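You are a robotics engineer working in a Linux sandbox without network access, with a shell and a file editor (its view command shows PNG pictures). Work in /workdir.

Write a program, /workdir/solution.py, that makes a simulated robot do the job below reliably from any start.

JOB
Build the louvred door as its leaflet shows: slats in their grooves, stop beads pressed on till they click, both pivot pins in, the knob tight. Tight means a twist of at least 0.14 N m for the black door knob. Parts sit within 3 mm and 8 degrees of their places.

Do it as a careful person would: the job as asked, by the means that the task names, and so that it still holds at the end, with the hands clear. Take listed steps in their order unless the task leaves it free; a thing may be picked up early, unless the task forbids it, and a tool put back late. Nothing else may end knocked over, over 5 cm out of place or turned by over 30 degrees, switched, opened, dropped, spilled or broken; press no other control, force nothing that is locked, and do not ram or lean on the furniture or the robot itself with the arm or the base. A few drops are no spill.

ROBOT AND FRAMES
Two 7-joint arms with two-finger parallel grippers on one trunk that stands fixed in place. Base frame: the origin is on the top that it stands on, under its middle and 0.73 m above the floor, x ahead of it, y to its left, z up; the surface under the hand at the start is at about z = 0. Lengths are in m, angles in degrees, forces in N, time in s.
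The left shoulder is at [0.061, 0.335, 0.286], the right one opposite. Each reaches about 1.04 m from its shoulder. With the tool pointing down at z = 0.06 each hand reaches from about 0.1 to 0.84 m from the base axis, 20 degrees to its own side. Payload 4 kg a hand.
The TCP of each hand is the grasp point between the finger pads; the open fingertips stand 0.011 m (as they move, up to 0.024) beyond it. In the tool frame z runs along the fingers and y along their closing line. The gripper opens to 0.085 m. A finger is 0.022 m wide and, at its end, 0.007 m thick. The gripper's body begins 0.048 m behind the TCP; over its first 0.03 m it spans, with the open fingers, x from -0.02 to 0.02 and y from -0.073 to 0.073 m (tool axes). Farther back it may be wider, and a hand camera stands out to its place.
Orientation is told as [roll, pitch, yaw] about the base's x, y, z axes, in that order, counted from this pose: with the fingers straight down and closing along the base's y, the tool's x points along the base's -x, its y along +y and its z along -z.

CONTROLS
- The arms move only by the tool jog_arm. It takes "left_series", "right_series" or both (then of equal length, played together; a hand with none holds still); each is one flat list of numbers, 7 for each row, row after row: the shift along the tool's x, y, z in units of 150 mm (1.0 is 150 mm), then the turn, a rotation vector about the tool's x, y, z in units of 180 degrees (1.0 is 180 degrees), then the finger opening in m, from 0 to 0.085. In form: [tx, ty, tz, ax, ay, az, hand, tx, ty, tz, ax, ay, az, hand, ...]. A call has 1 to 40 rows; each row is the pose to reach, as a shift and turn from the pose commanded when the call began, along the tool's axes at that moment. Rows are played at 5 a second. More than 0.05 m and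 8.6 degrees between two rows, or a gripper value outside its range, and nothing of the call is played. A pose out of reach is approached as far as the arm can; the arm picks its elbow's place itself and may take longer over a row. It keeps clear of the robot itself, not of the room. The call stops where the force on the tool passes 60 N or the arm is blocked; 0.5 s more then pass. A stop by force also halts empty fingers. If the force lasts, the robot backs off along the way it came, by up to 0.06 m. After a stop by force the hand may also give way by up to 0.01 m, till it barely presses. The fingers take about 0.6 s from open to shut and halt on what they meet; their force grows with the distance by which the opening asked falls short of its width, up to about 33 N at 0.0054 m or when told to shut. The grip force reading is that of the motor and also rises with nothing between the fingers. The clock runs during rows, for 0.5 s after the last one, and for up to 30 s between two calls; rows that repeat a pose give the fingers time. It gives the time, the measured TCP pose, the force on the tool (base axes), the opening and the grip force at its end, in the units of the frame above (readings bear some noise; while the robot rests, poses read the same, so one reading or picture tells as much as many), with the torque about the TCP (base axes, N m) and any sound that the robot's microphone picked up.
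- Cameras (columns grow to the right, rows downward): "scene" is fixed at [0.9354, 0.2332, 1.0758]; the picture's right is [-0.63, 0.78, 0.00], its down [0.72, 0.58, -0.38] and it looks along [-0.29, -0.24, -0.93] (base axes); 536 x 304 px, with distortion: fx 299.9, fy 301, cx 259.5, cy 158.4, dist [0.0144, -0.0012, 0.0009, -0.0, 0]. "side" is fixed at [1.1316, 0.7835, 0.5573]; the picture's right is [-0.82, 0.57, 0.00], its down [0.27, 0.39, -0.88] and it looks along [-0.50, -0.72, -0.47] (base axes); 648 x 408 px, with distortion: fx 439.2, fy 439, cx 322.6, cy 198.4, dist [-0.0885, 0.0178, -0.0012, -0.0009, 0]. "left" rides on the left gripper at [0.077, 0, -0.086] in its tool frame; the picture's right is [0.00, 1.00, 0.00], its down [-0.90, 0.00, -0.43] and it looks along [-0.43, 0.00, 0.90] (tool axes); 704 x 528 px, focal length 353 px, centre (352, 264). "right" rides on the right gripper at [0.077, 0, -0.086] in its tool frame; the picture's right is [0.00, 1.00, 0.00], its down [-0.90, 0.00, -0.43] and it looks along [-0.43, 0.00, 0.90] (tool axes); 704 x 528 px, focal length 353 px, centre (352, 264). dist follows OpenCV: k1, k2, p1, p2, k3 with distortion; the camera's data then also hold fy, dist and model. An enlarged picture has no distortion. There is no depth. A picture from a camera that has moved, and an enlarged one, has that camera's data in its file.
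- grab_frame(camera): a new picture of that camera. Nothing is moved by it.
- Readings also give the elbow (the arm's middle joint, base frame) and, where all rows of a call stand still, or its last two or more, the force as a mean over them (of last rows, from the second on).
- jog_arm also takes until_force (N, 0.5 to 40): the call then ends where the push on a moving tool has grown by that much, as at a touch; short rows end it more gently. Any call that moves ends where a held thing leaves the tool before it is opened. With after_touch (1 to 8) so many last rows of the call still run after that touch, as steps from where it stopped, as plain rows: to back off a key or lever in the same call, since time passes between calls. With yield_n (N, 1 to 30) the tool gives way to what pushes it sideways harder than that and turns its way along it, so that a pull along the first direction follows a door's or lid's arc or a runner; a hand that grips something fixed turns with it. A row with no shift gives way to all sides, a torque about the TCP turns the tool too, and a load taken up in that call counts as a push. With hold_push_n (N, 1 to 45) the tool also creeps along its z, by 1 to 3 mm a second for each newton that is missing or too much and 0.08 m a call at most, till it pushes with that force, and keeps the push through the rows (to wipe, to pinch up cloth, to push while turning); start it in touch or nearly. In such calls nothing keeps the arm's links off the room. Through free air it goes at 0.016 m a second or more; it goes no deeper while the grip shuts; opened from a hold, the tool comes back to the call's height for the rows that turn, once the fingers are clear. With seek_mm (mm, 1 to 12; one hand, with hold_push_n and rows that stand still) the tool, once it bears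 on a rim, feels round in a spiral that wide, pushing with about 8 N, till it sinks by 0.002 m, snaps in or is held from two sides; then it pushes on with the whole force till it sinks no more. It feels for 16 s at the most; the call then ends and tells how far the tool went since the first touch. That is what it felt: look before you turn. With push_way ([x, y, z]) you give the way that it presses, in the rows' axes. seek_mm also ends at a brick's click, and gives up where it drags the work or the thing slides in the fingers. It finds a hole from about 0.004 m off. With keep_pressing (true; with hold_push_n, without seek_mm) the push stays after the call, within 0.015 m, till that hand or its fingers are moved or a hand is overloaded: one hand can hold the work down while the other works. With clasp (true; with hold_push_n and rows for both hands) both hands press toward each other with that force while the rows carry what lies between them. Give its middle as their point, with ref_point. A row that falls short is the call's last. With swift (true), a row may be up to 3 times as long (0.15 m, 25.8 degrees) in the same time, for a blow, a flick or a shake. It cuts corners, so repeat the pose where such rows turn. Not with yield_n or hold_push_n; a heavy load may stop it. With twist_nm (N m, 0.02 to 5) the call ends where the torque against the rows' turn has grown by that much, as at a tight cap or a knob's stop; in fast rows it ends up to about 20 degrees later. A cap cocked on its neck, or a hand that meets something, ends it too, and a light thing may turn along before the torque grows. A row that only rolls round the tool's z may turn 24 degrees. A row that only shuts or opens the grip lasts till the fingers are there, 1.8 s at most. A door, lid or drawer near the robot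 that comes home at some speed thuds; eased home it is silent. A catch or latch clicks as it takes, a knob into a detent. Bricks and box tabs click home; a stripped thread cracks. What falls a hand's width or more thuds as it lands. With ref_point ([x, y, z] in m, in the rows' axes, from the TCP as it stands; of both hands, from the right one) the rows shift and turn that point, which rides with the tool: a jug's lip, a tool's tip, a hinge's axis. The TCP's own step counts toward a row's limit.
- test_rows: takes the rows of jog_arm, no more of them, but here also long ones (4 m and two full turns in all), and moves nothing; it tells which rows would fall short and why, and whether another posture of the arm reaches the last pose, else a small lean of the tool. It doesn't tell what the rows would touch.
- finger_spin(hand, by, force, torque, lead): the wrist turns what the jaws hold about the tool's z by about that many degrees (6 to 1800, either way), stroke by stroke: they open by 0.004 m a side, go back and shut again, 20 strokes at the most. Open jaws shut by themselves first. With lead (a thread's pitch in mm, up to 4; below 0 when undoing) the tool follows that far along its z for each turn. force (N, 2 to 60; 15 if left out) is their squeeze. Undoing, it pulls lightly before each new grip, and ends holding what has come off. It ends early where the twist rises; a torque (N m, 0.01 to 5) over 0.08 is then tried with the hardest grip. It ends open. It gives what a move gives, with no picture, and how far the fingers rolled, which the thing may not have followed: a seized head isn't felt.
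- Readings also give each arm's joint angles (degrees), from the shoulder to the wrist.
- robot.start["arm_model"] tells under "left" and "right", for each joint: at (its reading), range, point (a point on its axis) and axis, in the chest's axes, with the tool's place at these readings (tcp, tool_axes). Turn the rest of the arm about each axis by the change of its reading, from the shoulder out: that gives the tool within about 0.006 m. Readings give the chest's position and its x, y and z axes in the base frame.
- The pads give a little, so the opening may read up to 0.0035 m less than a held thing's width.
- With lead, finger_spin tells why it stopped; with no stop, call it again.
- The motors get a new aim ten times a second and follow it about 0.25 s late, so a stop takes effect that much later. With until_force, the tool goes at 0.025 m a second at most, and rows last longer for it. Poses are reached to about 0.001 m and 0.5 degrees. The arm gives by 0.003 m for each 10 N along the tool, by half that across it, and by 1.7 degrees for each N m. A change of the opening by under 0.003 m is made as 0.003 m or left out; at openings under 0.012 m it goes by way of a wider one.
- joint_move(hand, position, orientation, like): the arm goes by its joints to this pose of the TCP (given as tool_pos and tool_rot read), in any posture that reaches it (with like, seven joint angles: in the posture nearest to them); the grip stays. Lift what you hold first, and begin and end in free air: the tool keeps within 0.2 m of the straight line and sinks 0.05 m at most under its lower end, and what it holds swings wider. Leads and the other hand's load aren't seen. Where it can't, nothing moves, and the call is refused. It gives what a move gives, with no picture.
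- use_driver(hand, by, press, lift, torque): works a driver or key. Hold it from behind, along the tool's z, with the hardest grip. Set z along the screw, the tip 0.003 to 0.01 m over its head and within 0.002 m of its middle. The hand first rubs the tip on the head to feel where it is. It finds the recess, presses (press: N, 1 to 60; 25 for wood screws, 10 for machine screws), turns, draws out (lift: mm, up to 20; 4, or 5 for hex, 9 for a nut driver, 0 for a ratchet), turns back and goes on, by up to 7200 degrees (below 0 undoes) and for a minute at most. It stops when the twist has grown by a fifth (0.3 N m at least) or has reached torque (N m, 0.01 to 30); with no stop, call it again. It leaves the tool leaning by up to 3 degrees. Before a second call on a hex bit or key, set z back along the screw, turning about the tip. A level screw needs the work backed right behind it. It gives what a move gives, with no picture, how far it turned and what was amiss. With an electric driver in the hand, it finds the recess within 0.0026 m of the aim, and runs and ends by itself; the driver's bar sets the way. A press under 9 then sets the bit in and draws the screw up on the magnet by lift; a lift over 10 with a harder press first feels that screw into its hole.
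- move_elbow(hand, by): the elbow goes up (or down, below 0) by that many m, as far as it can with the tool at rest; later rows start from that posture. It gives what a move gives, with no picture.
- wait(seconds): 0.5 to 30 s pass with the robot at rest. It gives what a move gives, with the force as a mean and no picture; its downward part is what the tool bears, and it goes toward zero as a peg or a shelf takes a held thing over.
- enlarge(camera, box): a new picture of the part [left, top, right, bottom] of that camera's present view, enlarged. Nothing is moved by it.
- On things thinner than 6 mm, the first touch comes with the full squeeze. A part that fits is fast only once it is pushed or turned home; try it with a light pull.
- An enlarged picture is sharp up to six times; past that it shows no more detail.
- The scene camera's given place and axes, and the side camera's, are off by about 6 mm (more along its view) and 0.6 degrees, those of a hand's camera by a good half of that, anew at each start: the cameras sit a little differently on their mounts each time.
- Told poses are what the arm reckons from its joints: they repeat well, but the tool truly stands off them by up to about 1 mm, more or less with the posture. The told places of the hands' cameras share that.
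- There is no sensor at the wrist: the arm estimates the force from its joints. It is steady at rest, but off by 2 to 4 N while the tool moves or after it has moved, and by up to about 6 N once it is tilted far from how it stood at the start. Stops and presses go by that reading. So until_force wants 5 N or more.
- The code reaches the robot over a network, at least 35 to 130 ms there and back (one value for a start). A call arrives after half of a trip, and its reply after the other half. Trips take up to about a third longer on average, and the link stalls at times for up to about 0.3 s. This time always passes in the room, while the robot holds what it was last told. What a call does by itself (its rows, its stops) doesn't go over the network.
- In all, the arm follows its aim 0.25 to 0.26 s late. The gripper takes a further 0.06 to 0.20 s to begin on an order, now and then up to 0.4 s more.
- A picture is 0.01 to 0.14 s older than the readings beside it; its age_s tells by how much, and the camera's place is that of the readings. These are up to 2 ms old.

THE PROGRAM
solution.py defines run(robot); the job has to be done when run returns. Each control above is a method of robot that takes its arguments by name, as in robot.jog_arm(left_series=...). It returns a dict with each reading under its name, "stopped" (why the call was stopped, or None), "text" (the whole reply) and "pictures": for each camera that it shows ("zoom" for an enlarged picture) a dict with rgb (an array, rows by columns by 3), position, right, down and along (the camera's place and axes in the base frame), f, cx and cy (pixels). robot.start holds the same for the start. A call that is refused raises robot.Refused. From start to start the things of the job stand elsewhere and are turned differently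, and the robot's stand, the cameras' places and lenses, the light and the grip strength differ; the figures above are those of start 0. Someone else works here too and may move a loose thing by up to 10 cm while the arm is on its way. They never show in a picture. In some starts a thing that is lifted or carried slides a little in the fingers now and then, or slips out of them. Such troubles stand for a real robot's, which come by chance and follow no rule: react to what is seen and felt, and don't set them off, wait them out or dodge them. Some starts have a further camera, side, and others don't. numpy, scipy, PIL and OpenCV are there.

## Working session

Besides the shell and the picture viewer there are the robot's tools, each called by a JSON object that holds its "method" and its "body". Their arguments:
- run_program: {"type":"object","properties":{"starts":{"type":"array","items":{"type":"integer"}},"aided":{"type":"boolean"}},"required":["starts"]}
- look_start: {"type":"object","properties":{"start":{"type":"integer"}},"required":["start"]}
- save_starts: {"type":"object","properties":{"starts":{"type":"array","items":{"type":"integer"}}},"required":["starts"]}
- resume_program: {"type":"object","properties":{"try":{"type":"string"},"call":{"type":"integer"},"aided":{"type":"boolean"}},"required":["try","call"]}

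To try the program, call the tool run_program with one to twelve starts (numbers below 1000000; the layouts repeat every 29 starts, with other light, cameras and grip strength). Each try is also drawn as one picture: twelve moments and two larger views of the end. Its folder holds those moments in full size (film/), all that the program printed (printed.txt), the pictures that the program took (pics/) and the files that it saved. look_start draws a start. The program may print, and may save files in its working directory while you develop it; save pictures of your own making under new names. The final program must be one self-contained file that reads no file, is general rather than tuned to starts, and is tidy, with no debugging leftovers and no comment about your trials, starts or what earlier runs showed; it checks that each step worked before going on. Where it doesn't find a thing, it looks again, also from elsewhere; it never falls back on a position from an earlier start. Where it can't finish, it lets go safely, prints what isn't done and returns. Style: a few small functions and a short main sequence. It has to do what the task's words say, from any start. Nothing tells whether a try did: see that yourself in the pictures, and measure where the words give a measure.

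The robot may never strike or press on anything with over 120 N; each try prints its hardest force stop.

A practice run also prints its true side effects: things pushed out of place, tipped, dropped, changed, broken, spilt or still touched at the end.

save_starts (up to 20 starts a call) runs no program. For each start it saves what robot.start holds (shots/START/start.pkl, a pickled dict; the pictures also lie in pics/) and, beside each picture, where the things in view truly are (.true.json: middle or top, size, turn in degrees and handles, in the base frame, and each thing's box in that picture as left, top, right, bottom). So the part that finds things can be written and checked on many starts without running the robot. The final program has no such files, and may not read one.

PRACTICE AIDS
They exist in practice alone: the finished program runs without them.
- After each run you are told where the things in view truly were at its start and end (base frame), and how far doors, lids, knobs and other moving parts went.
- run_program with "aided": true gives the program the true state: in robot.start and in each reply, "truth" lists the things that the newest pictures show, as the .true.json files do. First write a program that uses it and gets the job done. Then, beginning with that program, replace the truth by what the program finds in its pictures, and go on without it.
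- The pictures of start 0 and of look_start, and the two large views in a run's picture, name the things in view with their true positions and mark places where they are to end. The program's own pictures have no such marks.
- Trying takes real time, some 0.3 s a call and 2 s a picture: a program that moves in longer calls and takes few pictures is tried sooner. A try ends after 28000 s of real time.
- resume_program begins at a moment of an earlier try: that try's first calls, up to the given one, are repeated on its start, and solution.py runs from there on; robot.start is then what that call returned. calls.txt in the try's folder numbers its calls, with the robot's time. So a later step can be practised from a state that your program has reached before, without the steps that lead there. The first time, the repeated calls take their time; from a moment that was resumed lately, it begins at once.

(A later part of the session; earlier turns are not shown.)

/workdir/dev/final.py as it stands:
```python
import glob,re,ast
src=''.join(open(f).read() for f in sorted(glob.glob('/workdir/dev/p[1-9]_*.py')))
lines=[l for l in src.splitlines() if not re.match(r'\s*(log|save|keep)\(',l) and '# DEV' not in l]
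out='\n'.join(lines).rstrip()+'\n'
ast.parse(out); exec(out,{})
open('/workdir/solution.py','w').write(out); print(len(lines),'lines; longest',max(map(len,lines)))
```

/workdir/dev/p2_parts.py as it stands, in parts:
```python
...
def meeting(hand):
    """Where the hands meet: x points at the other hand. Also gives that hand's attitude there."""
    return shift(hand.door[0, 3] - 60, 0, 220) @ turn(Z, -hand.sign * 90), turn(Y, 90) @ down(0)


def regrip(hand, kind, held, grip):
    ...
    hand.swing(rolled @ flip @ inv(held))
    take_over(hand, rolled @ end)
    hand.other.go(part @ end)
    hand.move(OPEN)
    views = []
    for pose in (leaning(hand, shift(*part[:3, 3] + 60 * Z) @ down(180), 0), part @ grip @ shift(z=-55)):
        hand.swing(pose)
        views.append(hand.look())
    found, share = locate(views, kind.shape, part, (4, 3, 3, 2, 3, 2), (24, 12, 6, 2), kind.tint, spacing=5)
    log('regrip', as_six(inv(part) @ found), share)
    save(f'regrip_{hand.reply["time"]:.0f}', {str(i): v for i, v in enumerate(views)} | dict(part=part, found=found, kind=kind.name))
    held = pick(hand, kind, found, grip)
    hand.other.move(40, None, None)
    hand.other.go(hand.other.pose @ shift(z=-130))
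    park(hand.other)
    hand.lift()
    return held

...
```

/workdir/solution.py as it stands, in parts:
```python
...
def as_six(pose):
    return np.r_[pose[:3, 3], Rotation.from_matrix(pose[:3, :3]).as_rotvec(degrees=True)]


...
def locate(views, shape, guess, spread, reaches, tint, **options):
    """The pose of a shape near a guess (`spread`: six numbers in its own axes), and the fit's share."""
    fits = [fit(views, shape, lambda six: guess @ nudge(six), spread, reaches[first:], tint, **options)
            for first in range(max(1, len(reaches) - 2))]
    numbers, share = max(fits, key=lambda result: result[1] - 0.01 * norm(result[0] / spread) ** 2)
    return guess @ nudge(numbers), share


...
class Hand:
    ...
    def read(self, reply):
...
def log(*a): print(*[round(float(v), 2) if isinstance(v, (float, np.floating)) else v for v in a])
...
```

```bash
cd /workdir; cat dev/p3_steps.py dev/p4_main.py
```

```text
# ---------------------------------------------------------------- slats

def slat_grip(hand, home):
    """The hand in the slat's axes: clear of the stud, both ends in view, leaning as far as reach needs."""
    for lean in range(21, 45, 3):
        grip = grip_at(-7 - lean / 2, 6 + lean / 8, lean)
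        if hand.reaches(shift(z=22) @ hand.door @ home @ shift(z=46) @ grip):
            return grip
    raise Trouble("a groove is out of reach")


def slat_ends(view, slat):
    """How much farther out than expected the near and the far end of the slat's top edge are seen."""
    xs, offsets = np.arange(-6, 8, 0.25), []
    for end in (-1, 1):
        pixels = view.project(apply(slat, box(end * (77 + xs), (-0.8, 0, 0.8), [16]))).reshape(-1, 3, 2)
        rgb = view.colours(pixels).mean(1)
        steps = np.abs(rgb[4:] - rgb[:-4]).mean(1)
        first = np.argmax(np.r_[steps[:-4] > 6, True])
        offsets.append(xs[2 + first + steps[first:first + 4].argmax()])
    log('ends', np.array(offsets))
    return np.array(offsets)


def place_slat(hand, spot, stray):
    """The slat goes in with its near end a little ahead, then slides home by its own weight."""
    home = spot.pose
    grip = slat_grip(hand, home)
    held = fetch(hand, SLAT, grip, stray)
    ready = hand.door @ home @ shift(1, 0, 46) @ turn(Y, -3) @ inv(held)
    hand.go(hand.risen(108), shift(z=22) @ ready, ready)
    view = hand.look()
    save(f'ready_{hand.reply["time"]:.0f}', dict(view=view, pose=hand.pose, held=held, door=hand.door))
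    if not hand.holds() or np.abs(slat_ends(view, hand.pose @ held)).max() > 2:
        raise Trouble("a slat slid in the fingers")
    door = sight_door(hand, [view], placed(hand.pose @ held, SLAT.shape))
    beside_rail = home[1, 3] - hand.sign * BAY_Y > 50
    last = 27.6 + 4 * beside_rail - min(apply(inv(held), [(-11, 0, 0), (11, 0, 0)])[:, 2])
    way = [door @ home @ shift(dx, 0, lift) @ turn(Y, -tilt) @ inv(held)
           for dx, lift, tilt in ((1, 37.5, 3), (-2, 36.5, 3), (-2, 31.5, 1.5), (0, last, 0))]
    hand.move(way[0], None, way[1], None, way[2], way[3], None, step=3, until_force=25)
    log('in', as_six(inv(way[3]) @ hand.pose), hand.force)
    if hand.reply["stopped"] or np.abs(slat_ends(hand.look(), hand.pose @ held)).min() > 2:
        hand.go(ready)
        raise Trouble("a slat caught on its grooves")
    hand.move(11, None, None)
    hand.go(door @ home @ shift(z=50) @ grip)


def check_slat(hand, spot):
    home = hand.door @ spot.pose
    pose = home @ turn(X, 22) @ shift(z=70) @ slat_grip(hand, spot.pose)
    hand.go(pose)
    home = home @ turn(X, -1.4)
    view = hand.look()
    found, share = locate([view], SLAT.shape, home, (0.7, 0.5, 3, 0.3, 2, 0.1), (8, 4, 2), whiteness,
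                          spacing=4, hidden_by=fitted_pieces(hand))
    offset = as_six(inv(home) @ found)
    log('home', offset, share)
    save(f'out_{hand.reply["time"]:.0f}', dict(view=view, home=home))
    if share < 0.5 or offset[2] > 5 or abs(offset[4]) > 3:
        raise Trouble("a slat is not home")


# ---------------------------------------------------------------- stop beads

def place_bead(hand, spot, stray):
    """Sets the bead on its two pegs and presses it down."""
    grip = grip_at(0, -3.5)
    home = hand.door @ spot.pose
    above = leaning(hand, home @ shift(z=25) @ grip, 15)
    hand.go(hand.risen(110), 50, shift(z=15) @ above, above)
    found, share = locate([hand.look()], PEGS, home, (2, 2, 0.4, 0.02, 0.02, 0.3), (8, 4, 2), woodiness, spacing=2)
    log('pegs', as_six(inv(home) @ found), share)
    home = found if share > 0.4 else home
    held = fetch(hand, BEAD, grip, stray)
    hand.go(hand.risen(92), home @ shift(z=28) @ inv(held), home @ shift(z=18) @ inv(held))
    held, _ = see_held(hand, BEAD, held, (3, 2, 3, 6, 4, 0.5))
    hand.go(home @ shift(z=11) @ inv(held), step=3)
    hand.heard = ""
    hand.press(-Z, 7, 8)
    log('light', as_six(inv(home) @ hand.pose @ held), hand.force, hand.heard)
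    if (inv(home) @ hand.pose @ held)[2, 3] > 4.5:
        hand.press(-Z, 25, 3, seek_mm=3)
    elif "snap" not in hand.heard:
        hand.press(-Z, 28)
    log('pressed', as_six(inv(home) @ hand.pose @ held), hand.force, hand.heard)
    hand.move(38, None)
    hand.go(shift(z=30) @ hand.pose)


def check_bead(hand, spot):
    """Presses the bead with the fingertips if it has not clicked, and sees that it lies flat."""
    home = hand.door @ spot.pose
    top = leaning(hand, home @ grip_at(0, 5.5), 25)
    clicked, hand.heard = "snap" in hand.heard, ""
    for pressed in (False, True):
        hand.go(50, shift(z=25) @ top)
        found, share = locate([hand.look()], BEAD.shape, home, (1.5, 1.5, 3, 3, 3, 0.5), (12, 6, 2), greenness, spacing=5)
        offset = as_six(inv(home) @ found)
        log('lies', offset, share, clicked, hand.heard)
        if share < 0.6 or norm(offset[:2]) > 4:
            break
        if (clicked or pressed) and offset[2] < 3.5 and abs(offset[4]) < 1.2:
            return
        if not pressed:
            hand.go(0, None, None, shift(z=12) @ top)
            hand.press(-Z, 45, 15)
            hand.go(shift(z=25) @ top)
    raise Trouble("a stop bead is not home")


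# ---------------------------------------------------------------- pivot pins

def place_pin(hand, spot, stray):
    """Starts the pin in its hole; the fingers leave no room to push it all the way."""
    held = fetch(hand, PIN, grip_at(-1.5, -6), stray)
    ready = hand.door @ spot.pose @ shift(-40) @ inv(held)
    hand.go(hand.risen(50), at_height(ready, max(hand.pose[2, 3], ready[2, 3])), ready)
    seen, view = see_held(hand, PIN, held, (1.5, 0.3, 1.5, 0.01, 8, 1))
    home = sight_door(hand, [view]) @ spot.pose
    if abs(apply(inv(held) @ seen, 26 * X)[2]) > 4:
        hand.rest, held = hand.rest @ held @ inv(seen), seen
    hand.go(home @ shift(-28) @ inv(held), step=6)
    hand.move(home @ shift(-8.5) @ inv(held), None, step=2, until_force=8)
    log('in', as_six(inv(home) @ hand.pose @ held), hand.force)
    if (inv(home) @ hand.pose @ held)[0, 3] < -14:
        hand.press(home[:3, 0], 7, 3, seek_mm=4)
        log('sought', as_six(inv(home) @ hand.pose @ held), hand.force)
    if (inv(home) @ hand.pose @ held)[0, 3] < -16:
        hand.go(ready)
        raise Trouble("a pivot pin met the rim of its hole")
    hand.move(30, None)
    hand.go(shift(z=25) @ hand.pose)


def pin_gap(hand, spot):
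    """How far the pin's collar stands off the door."""
    hand.go(hand.risen(70), 60, leaning(hand, hand.door @ spot.pose @ grip_at(-85, 30), 0))
    view = hand.look()
    home = sight_door(hand, [view]) @ spot.pose
    fits = [locate([view], PIN.shape[1:], home @ shift(-gap), (3, 0.5, 0.5, 0.01, 0.5, 0.5), (6, 3, 2), whiteness, spacing=3)
            for gap in (0, 5, 10, 15)]
    found, share = max(fits, key=lambda result: result[1])
    log('pin', as_six(inv(home) @ found), share)
    save(f'pin_{hand.reply["time"]:.0f}', dict(view=view, home=home, found=found))
    collar, spindle = box((-1, 0, 1), (-7.5, -6.5, 6.5, 7.5), [0]), box(range(-16, -6, 2), (-2, 0, 2), [0])
    colours = [colours_at([view], apply(found, points)) for points in (collar, spindle)]
    log('grey', [np.median(greyness(rgb)) for rgb in colours])
    if share < 0.2 or not all(len(rgb) and np.median(greyness(rgb)) > 122 for rgb in colours):
        spot.filled = False
        raise Trouble("a pivot pin is not in its hole")
    return -(inv(home) @ found)[0, 3]


def push_pins(homes, gaps, beyond):
    """Grips both spindles and pushes at once. The arms give, so they aim `beyond` the end and ease off again."""
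    series = {}
    for hand, spot in homes.items():
        home, gap = hand.door @ spot.pose, gaps[hand]
        spindle = leaning(hand, home @ grip_at(-15.5 - gap, -6), 25)
        hand.raise_elbow()
        hand.go(26, shift(z=30) @ spindle, shift(z=12) @ spindle)
        hand.go(spindle, step=6, until_force=12)
        inward = hand.pose[:3, :3].T @ home[:3, 0] / 150
        depths = np.interp(range(31), (2, 16, 21, 26), (0, gap + beyond, gap + beyond, gap + 3))
        series[hand.side + "_series"] = [n for row, depth in enumerate(depths)
                                         for n in (*inward * depth, 0, 0, 0, 0.026 * (row > 28))]
    starts = {hand: hand.pose for hand in homes}
    reply = hand.robot.jog_arm(**series)
    for hand in homes:
        hand.read(reply)
    log('pushed', [as_six(inv(hand.door @ spot.pose) @ hand.pose)[:3] for hand, spot in homes.items()], [hand.force for hand in homes], [hand.opening for hand in homes], hand.heard, reply['stopped'])
    for hand in homes:
        hand.move(26, None)
    for hand, start in starts.items():
        hand.go(start, shift(z=35) @ start)


def press_pins(hands):
    """Pushes the two pins home against each other, since the jig slides under a push from one side."""
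    homes = {hand: next(spot for spot in spots(hand, PIN) if spot.in_door) for hand in hands}
    for allowed, beyond in ((1.1, 13), (1.4, 13), (1.9, 20), (2.4, None)):
        gaps = {hand: pin_gap(hand, spot) for hand, spot in homes.items()}
        if max(gaps.values()) < allowed:
            return
        if beyond is None:
            raise Trouble("a pivot pin is not home")
        push_pins(homes, gaps, beyond)


# ---------------------------------------------------------------- knob

def find_knob(hands, last_seen):
    """Looks where the knob was last seen, then over the whole jig."""
    x, y, _ = (inv(hands[0].door) @ last_seen)[:3, 3]
    near, far = hands if y > 0 else hands[::-1]
    for place, hand in [((x, abs(y)), near), *product(WHERE_TO_LOOK[KNOB], (far, near))]:
        knob = search(hand, KNOB, [place])
        park(hand)
        if knob is not None:
            upright = min(KNOB.lies[:2], key=lambda lie: norm(lie[:3, 2] - knob[:3, 2]))
            last_seen[:] = shift(*knob[:3, 3]) @ upright if norm(upright[:3, 2] - knob[:3, 2]) < 0.3 else knob
            return last_seen.copy()
    raise Trouble("the knob is not to be seen")


def pick_knob(hands, knob):
    for hand in sorted(hands, key=lambda hand: norm(knob[:3, 3] - hand.shoulder)):
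        grip = choose_grip(hand, KNOB, knob, KNOB.grips)
        if grip is not None:
            held = pick(hand, KNOB, knob, grip)
            hand.lift()
            return hand, held
    raise Trouble("the knob cannot be gripped")


def lay_knob_aside(hand, held, last_seen):
    """Puts the knob down in an emptied rack; one that lies on its side gets its crown turned outward."""
    knob = hand.rest @ held
    height = knob[2, 3] - apply(knob, np.vstack(KNOB.shape))[:, 2].min()
    goal = apply(hand.door, (-30, hand.sign * 330, BOARD_TOP + height))
    rests = [shift(*goal) @ turn(Z, yaw) @ shift(*-knob[:3, 3]) @ hand.rest for yaw in range(-120, 121, 15)]
    hand.rest = max((rest for rest in rests if rest[0, 0] > -0.7),
                    key=lambda rest: (rest @ held)[:2, 2] @ (-0.3, hand.sign) + 0.2 * rest[0, 0])
    hand.swing(at_height(hand.rest, 140))
    put_down(hand)
    last_seen[:3, 3] = goal


def clear_knob_away(hands, last_seen):
    """Moves the knob if it stands where the fingers need room for a bead or a pin."""
    knob = find_knob(hands, last_seen)
    x, y, _ = (inv(hands[0].door) @ knob)[:3, 3]
    if min(np.hypot(x - a, abs(y) - b) for a, b in ((180, 125), (180, 320), (95, 235), (100, 280), (105, 335))) < 62:
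        hand, held = pick_knob(hands, knob)
        lay_knob_aside(hand, held, last_seen)
        park(hand)


def turn_knob_over(hand, held):
    """Passes the knob, held by its stem, to the other hand. Returns its pose in that hand."""
    middle, level = meeting(hand)
    knob = middle @ turn(Y, 90)
    taken = grip_at(0, -1) @ turn(Z, 180)
    hand.other.move(54)
    hand.other.swing(knob @ taken @ shift(z=-130))
    offer = max((knob @ turned @ inv(held) for turned in KNOB.turns), key=lambda pose: pose[0, 0])
    hand.go(shift(0, hand.sign * 100) @ shift(*middle[:3, 3]) @ down(180))
    hand.swing(offer)
    take_over(hand, knob @ taken)
    park(hand)
    hand.other.lift()
    return inv(taken)


def start_knob(hands, knob, last_seen):
    """Sets the knob on the stud."""
    hand, held = pick_knob(hands, knob)
    if -0.36 < held[2, 2] < 0.66:
        lay_knob_aside(hand, held, last_seen)
        raise Trouble("the knob had to be laid down for a better grip")
    if held[2, 2] > 0:
        hand, held = hand.other, turn_knob_over(hand, held)
    home = hand.door @ spots(hand, KNOB)[0].pose
    grip = choose_grip(hand, KNOB, home @ shift(z=7), [(inv(held), 0)], steepest=80)
    if grip is None:
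        raise Trouble("the stud is out of reach")
    home = home @ grip @ held
    hand.rest = shift(*apply(hand.door, (-30, hand.sign * 330, BOARD_TOP + 16)) - home[:3, 3]) @ home @ inv(held)
    hand.swing(at_height(home @ inv(held), 130))
    hand.go(home @ shift(z=24) @ inv(held))
    seen, view = see_held(hand, KNOB, held, (2, 1, 2, 3, 3, 0.01))
    home = sight_door(hand, [view], placed(hand.pose @ seen, KNOB.shape)) @ inv(hand.door) @ home
    held = held @ shift(*(inv(held) @ seen)[:3, 3])
    hand.go(home @ shift(z=16) @ inv(held), step=4)
    hand.press(-Z, 6, 8)
    log('on', as_six(inv(home) @ hand.pose @ held), hand.force)
    if (inv(home) @ hand.pose @ held)[2, 3] > 7:
        hand.press(-Z, 8, 3, seek_mm=4)
        log('on', as_six(inv(home) @ hand.pose @ held), hand.force)
    if (inv(home) @ hand.pose @ held)[2, 3] > 7:
        raise Trouble("the knob does not go on the stud")
    hand.move(46, None, None)
    hand.go(hand.pose @ shift(z=-40))
    park(hand)


def sight_knob(hand):
    """The pose of the knob on its stud, by a picture from above."""
    home = hand.door @ spots(hand, KNOB)[0].pose
    hand.go(46, shift(*home[:3, 3]) @ grip_at(0, 35))
    view = hand.look()
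    knob, share = locate([view], KNOB.shape, home @ shift(z=2), (1, 1, 2, 1, 1, 0.01), (10, 5, 2), darkness, spacing=3)
    crown = colour_names(colours_at([view], apply(knob, lathe((5, 16), (10, 16)))))
    log('knob', as_six(inv(home) @ knob), share)
    save(f'stud_{hand.reply["time"]:.0f}', dict(view=view, home=home, found=knob))
    if share < 0.4 or (crown == "black").sum() <= 0.7 * len(crown):
        raise Trouble("the knob is not on the stud")
    return sight_door(hand, [view], placed(knob, KNOB.shape)) @ spots(hand, KNOB)[0].pose


def fit_knob(hands, last_seen):
    """Screws the knob tight, after setting it on the stud unless it is there already."""
    stud = hands[0].door @ spots(hands[0], KNOB)[0].pose
    knob = find_knob(hands, last_seen)
    if norm(knob[:3, 3] - stud[:3, 3]) > 9 or knob[2, 2] < 0.9:
        start_knob(hands, knob, last_seen)
    last_seen[:] = stud
    hand = min(hands, key=lambda hand: norm(stud[:3, 3] - hand.shoulder))
    home = sight_knob(hand)
    hand.go(shift(*home[:3, 3]) @ grip_at(0, 0), step=15)
    for _ in range(6):
        hand.read(hand.robot.finger_spin(hand=hand.side, by=720, force=20, torque=KNOB_TORQUE, lead=1.0))
        log([l for l in hand.reply['text'].splitlines() if not l.startswith(('left_', 'right_', 'chest'))], as_six(inv(home) @ hand.pose)[:3])
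        if hand.reply["stopped"]:
            break
    tight = "twist" in (hand.reply["stopped"] or "")
    hand.go(46, None, shift(z=35) @ hand.pose)
    sight_knob(hand)
    if not tight:
        raise Trouble("the knob does not get tight")
    spots(hand, KNOB)[0].filled = True


# ---------------------------------------------------------------- the job

KNOB_TORQUE = 0.22
WHERE_TO_LOOK = {SLAT: [(0, 230), (0, 100), (0, 380), (160, 230)],
                 BEAD: [(130, 180), (0, 100), (170, 330), (0, 330), (170, 0)],
                 PIN: [(100, 300), (180, 380), (-20, 330), (160, 130)],
                 KNOB: [(160, 200), (170, 40), (0, 360), (0, 130), (330, 130), (200, 400)]}


def stand_clear(hands):
    """Puts down what the hands hold and takes them out of the way."""
    for hand in sorted(hands, key=Hand.holds):
        try:
            if hand.holds() and hand.other.holds():
                hand.move(hand.opening + 20, None, None, hand.pose @ shift(z=-60))
            elif hand.holds():
                hand.lift()
                put_down(hand)
            park(hand)
        except Trouble:
            hand.move(min(hand.opening + 12, OPEN), None, None, hand.risen(160))


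def insist(hands, step, *args, tries=6):
    for left_over in reversed(range(tries)):
        try:
            log('==', step.__name__, [getattr(a, 'side', getattr(a, 'name', '')) for a in args], max(h.reply['time'] for h in hands))
            return step(*args)
        except Trouble as trouble:
            if not left_over:
                raise
            print(f"{trouble}; trying again")
            stand_clear(hands)


def fit_next(hand, kind, place, check):
    """Fits one more part of a kind on this hand's side, after finding any that went astray."""
    hand.raise_elbow()
    own = spots(hand, kind)
    goal, stray = next(spot for spot in own if spot.in_door and not spot.filled), None
    if sum(spot.filled for spot in own) < len(own) / 2:
        stray = search(hand, kind, WHERE_TO_LOOK[kind])
    spot, offset = (None, None) if stray is None else spot_of(hand, kind, stray)
    if spot is None:
        place(hand, goal, stray)
    elif spot.in_door:
        goal = spot
    else:
        spot.pose, spot.filled = spot.pose @ shift(*offset[:2]) @ turn(Z, offset[5]), True
        place(hand, goal, None)
    check(hand, goal)
    goal.filled = True


def fit_all(hands, kind, place, check):
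    for hand in hands:
        while not all(spot.filled for spot in spots(hand, kind) if spot.in_door):
            insist(hands, fit_next, hand, kind, place, check)
        park(hand)


def fit_pins(hands):
    fit_all(hands, PIN, place_pin, pin_gap)
    press_pins(hands)


def build(robot, hands):
    door = find_door(robot, hands)
    for hand in hands:
        calibrate(hand, door)
        park(hand)
    keep(hands, 'calibrated')
    fit_all(hands, SLAT, place_slat, check_slat)
    keep(hands, 'slats')
    knob = hands[0].door @ shift(170, 80)
    insist(hands, clear_knob_away, hands, knob)
    fit_all(hands, BEAD, place_bead, check_bead)
    keep(hands, 'beads')
    insist(hands, fit_pins, hands, tries=3)
    stand_clear(hands)
    keep(hands, 'pins')
    insist(hands, fit_knob, hands, knob, tries=8)
    insist(hands, fit_pins, hands, tries=3)     # they sit loosely and may work out while the knob is turned


def run(robot):
    kit = lay_out_kit()
    left, right = hands = Hand(robot, "left", kit), Hand(robot, "right", kit)
    left.other, right.other = right, left
    try:
        build(robot, hands)
        print("The door is built.")
    except (Trouble, robot.Refused) as trouble:
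        missing = [spot.kind.name for spot in kit if spot.in_door and not spot.filled]
        print(f"Not finished: {trouble}. Not fitted:", {name: missing.count(name) for name in missing})
    if left.door is not None and right.door is not None:
        stand_clear(hands)
```

```bash
cd /workdir; ls runs/036_start122 runs/036_start122/film; grep -il "leant\|lean on" runs/036_start*/* 2>/dev/null | head; grep -h "thud" runs/036_start*/log.txt | cut -c1-150; for r in runs/036_start*; do echo $r; tail -4 $r/printed.txt | cut -c1-200; done
```

```text
runs/036_start122:
beads.pkl
calib_left.pkl
calib_right.pkl
calibrated.pkl
calls.txt
film
film.png
held_613.pkl
held_650.pkl
held_686.pkl
held_711.pkl
held_743.pkl
held_770.pkl
held_947.pkl
log.txt
out_104.pkl
out_121.pkl
out_138.pkl
out_155.pkl
out_275.pkl
out_298.pkl
out_366.pkl
out_384.pkl
out_403.pkl
out_421.pkl
out_441.pkl
out_87.pkl
pick_107.pkl
pick_124.pkl
pick_141.pkl
pick_158.pkl
pick_209.pkl
pick_261.pkl
pick_284.pkl
pick_302.pkl
pick_352.pkl
pick_369.pkl
pick_388.pkl
pick_406.pkl
pick_426.pkl
pick_541.pkl
pick_606.pkl
pick_644.pkl
pick_680.pkl
pick_704.pkl
pick_73.pkl
pick_737.pkl
pick_765.pkl
pick_888.pkl
pick_90.pkl
pics
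pin_1173.pkl
pin_1178.pkl
pin_752.pkl
pin_779.pkl
pin_792.pkl
pin_796.pkl
pin_817.pkl
pin_819.pkl
pins.pkl
printed.txt
ready_113.pkl
ready_130.pkl
ready_147.pkl
ready_164.pkl
ready_216.pkl
ready_267.pkl
ready_290.pkl
ready_308.pkl
ready_359.pkl
ready_376.pkl
ready_396.pkl
ready_414.pkl
ready_433.pkl
ready_80.pkl
ready_97.pkl
search_206.pkl
search_257.pkl
search_348.pkl
search_466.pkl
search_511.pkl
search_578.pkl
search_855.pkl
slats.pkl
solution.py
stud_1160.pkl
stud_967.pkl

runs/036_start122/film:
00_0s.png
01_32s.png
02_70s.png
03_124s.png
04_176s.png
05_249s.png
06_343s.png
07_487s.png
08_662s.png
09_819s.png
10_1028s.png
11_1195s.png
runs/036_start117/solution.py
runs/036_start120/solution.py
runs/036_start122/solution.py
runs/036_start125/solution.py
runs/036_start127/solution.py
runs/036_start131/solution.py
runs/036_start135/solution.py
runs/036_start137/solution.py
runs/036_start139/solution.py
runs/036_start144/solution.py
   ! right 550.0 ['heard: thud'] [ 1.1  1.2 -0.9] [2.3, 39.1, 12.5, 77.4, -9.1, 64.5, 11.8]
runs/036_start117
The door is built.

runs/036_start120
The door is built.

runs/036_start122
The door is built.

runs/036_start125
The door is built.

runs/036_start127
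The door is built.

runs/036_start131
The door is built.

runs/036_start135
The door is built.

runs/036_start137
The door is built.

runs/036_start139
The door is built.

runs/036_start144
The door is built.
```

View /workdir/runs/036_start122/film.png

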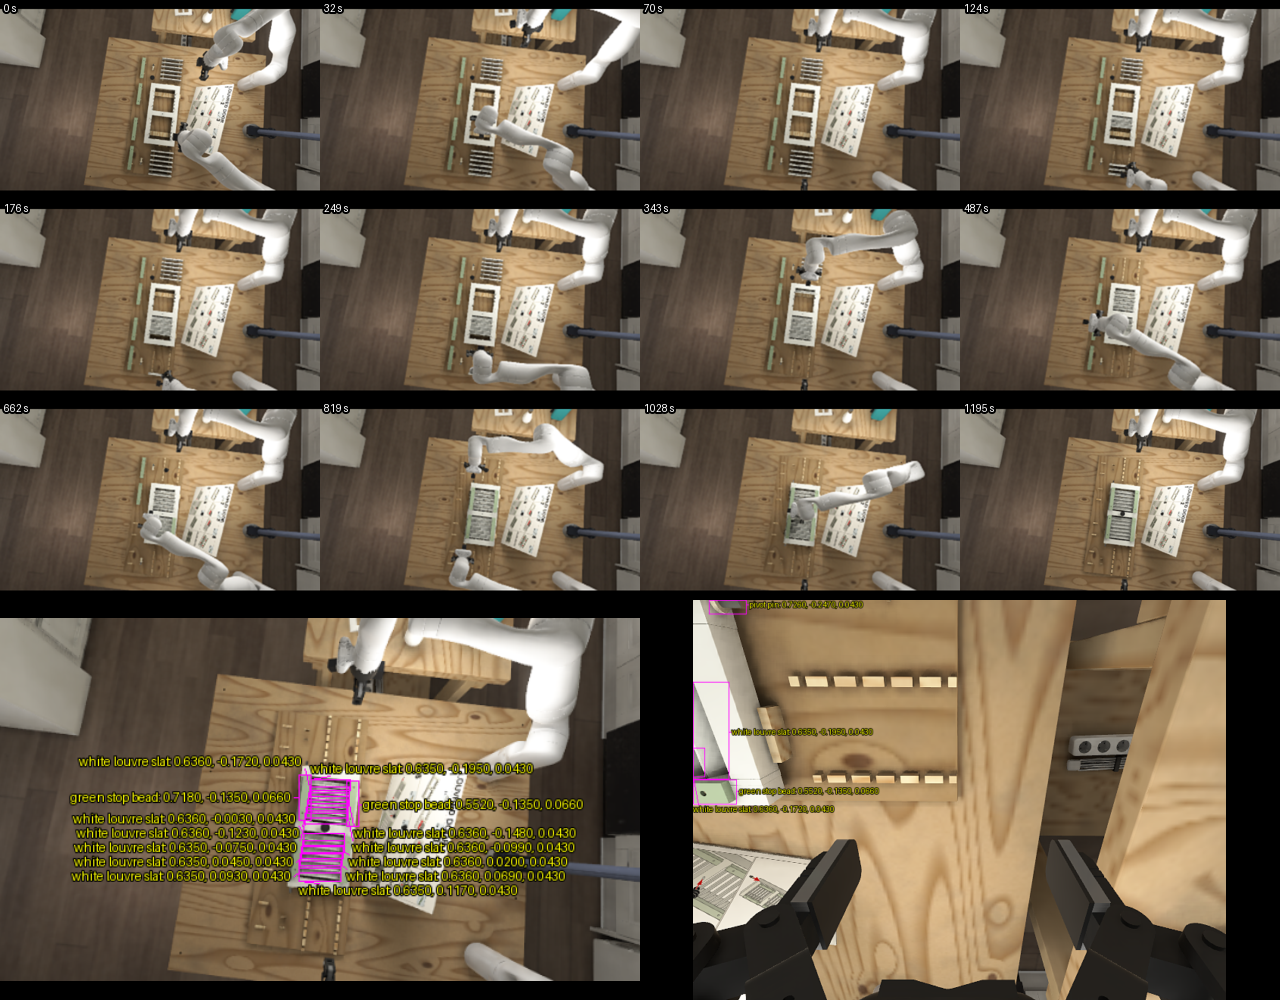

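```bash
cd /workdir; for r in runs/036_start*; do echo $r; grep -h "twist" $r/log.txt | tail -1 | cut -c1-420; done; cp solution.py dev/dev_036.py; python dev/final.py; python -m pyflakes solution.py 2>&1 | head; python - <<'E'
import ast
src=open('/workdir/solution.py').read()
t=ast.parse(src)
for f in ast.walk(t):
    if isinstance(f,ast.FunctionDef):
        st={n.id for n in ast.walk(f) if isinstance(n,ast.Name) and isinstance(n.ctx,ast.Store)}
        ld={n.id for n in ast.walk(f) if isinstance(n,ast.Name) and isinstance(n.ctx,ast.Load)}
        args={a.arg for a in f.args.args}
        un=(st|args)-ld-{'_'}
        if un: print(f.name,un)
names={n.id for n in ast.walk(t) if isinstance(n,ast.Name) and isinstance(n.ctx,ast.Load)}|{n.attr for n in ast.walk(t) if isinstance(n,ast.Attribute)}
for f in ast.walk(t):
    if isinstance(f,ast.FunctionDef) and f.name not in names: print('unused def',f.name)
for n in t.body:
    if isinstance(n,ast.Assign):
        for x in ast.walk(n):
            if isinstance(x,ast.Name) and isinstance(x.ctx,ast.Store) and x.id not in names: print('unused',x.id)
E
```

```text
runs/036_start117
['time: 852.4', 'fingers rolled: 684.0', 'strokes: 6', 'stopped: the twist at the wrist rose to the torque asked for'] [-0.94  0.11 -1.34]
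runs/036_start120
['time: 961.6', 'fingers rolled: 684.0', 'strokes: 6', 'stopped: the twist at the wrist rose to the torque asked for'] [-0.63 -0.45 -5.22]
runs/036_start122
['time: 1156.9', 'fingers rolled: 693.0', 'strokes: 7', 'stopped: the twist at the wrist rose to the torque asked for'] [-1.37  0.9  -3.81]
runs/036_start125
['time: 932.7', 'fingers rolled: 682.0', 'strokes: 6', 'stopped: the twist at the wrist rose to the torque asked for'] [-0.42 -1.22 -4.47]
runs/036_start127
['time: 816.6', 'fingers rolled: 683.0', 'strokes: 6', 'stopped: the twist at the wrist rose to the torque asked for'] [ 0.86  0.5  -1.32]
runs/036_start131
['time: 813.4', 'fingers rolled: 684.0', 'strokes: 6', 'stopped: the twist at the wrist rose to the torque asked for'] [ 0.01  0.7  -3.84]
runs/036_start135
['time: 1036.4', 'fingers rolled: 683.0', 'strokes: 6', 'stopped: the twist at the wrist rose to the torque asked for'] [ 0.51  0.66 -5.15]
runs/036_start137
['time: 833.7', 'fingers rolled: 693.0', 'strokes: 7', 'stopped: the twist at the wrist rose to the torque asked for'] [ 0.22 -0.44 -4.7 ]
runs/036_start139
['time: 1049.0', 'fingers rolled: 682.0', 'strokes: 6', 'stopped: the twist at the wrist rose to the torque asked for'] [-0.41 -0.77 -4.07]
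runs/036_start144
['time: 1046.3', 'fingers rolled: 684.0', 'strokes: 6', 'stopped: the twist at the wrist rose to the torque asked for'] [-0.77 -0.71 -4.13]
1276 lines; longest 125
python3.13: No module named pyflakes
regrip {'share'}
turn_knob_over {'level'}
unused def run
unused def __init__
unused def __init__
```

```bash
cd /workdir; python - <<'E'
import re
p='dev/p2_parts.py'; s=open(p).read()
s=s.replace("""    found, share = locate(views, kind.shape, part, (4, 3, 3, 2, 3, 2), (24, 12, 6, 2), kind.tint, spacing=5)
    log('regrip', as_six(inv(part) @ found), share)""","""    found, _ = locate(views, kind.shape, part, (4, 3, 3, 2, 3, 2), (24, 12, 6, 2), kind.tint, spacing=5)
    log('regrip', as_six(inv(part) @ found))""")
open(p,'w').write(s)
p='dev/p3_steps.py'; s=open(p).read()
s=s.replace("""    middle, level = meeting(hand)
    knob = middle""","""    middle, _ = meeting(hand)
    knob = middle""")
open(p,'w').write(s)
E
python dev/final.py; cp solution.py dev/final_v2.py; grep -n "log(\|save(\|keep(\|DEV\|open(\|pickle" solution.py
```

```text
1276 lines; longest 125
```

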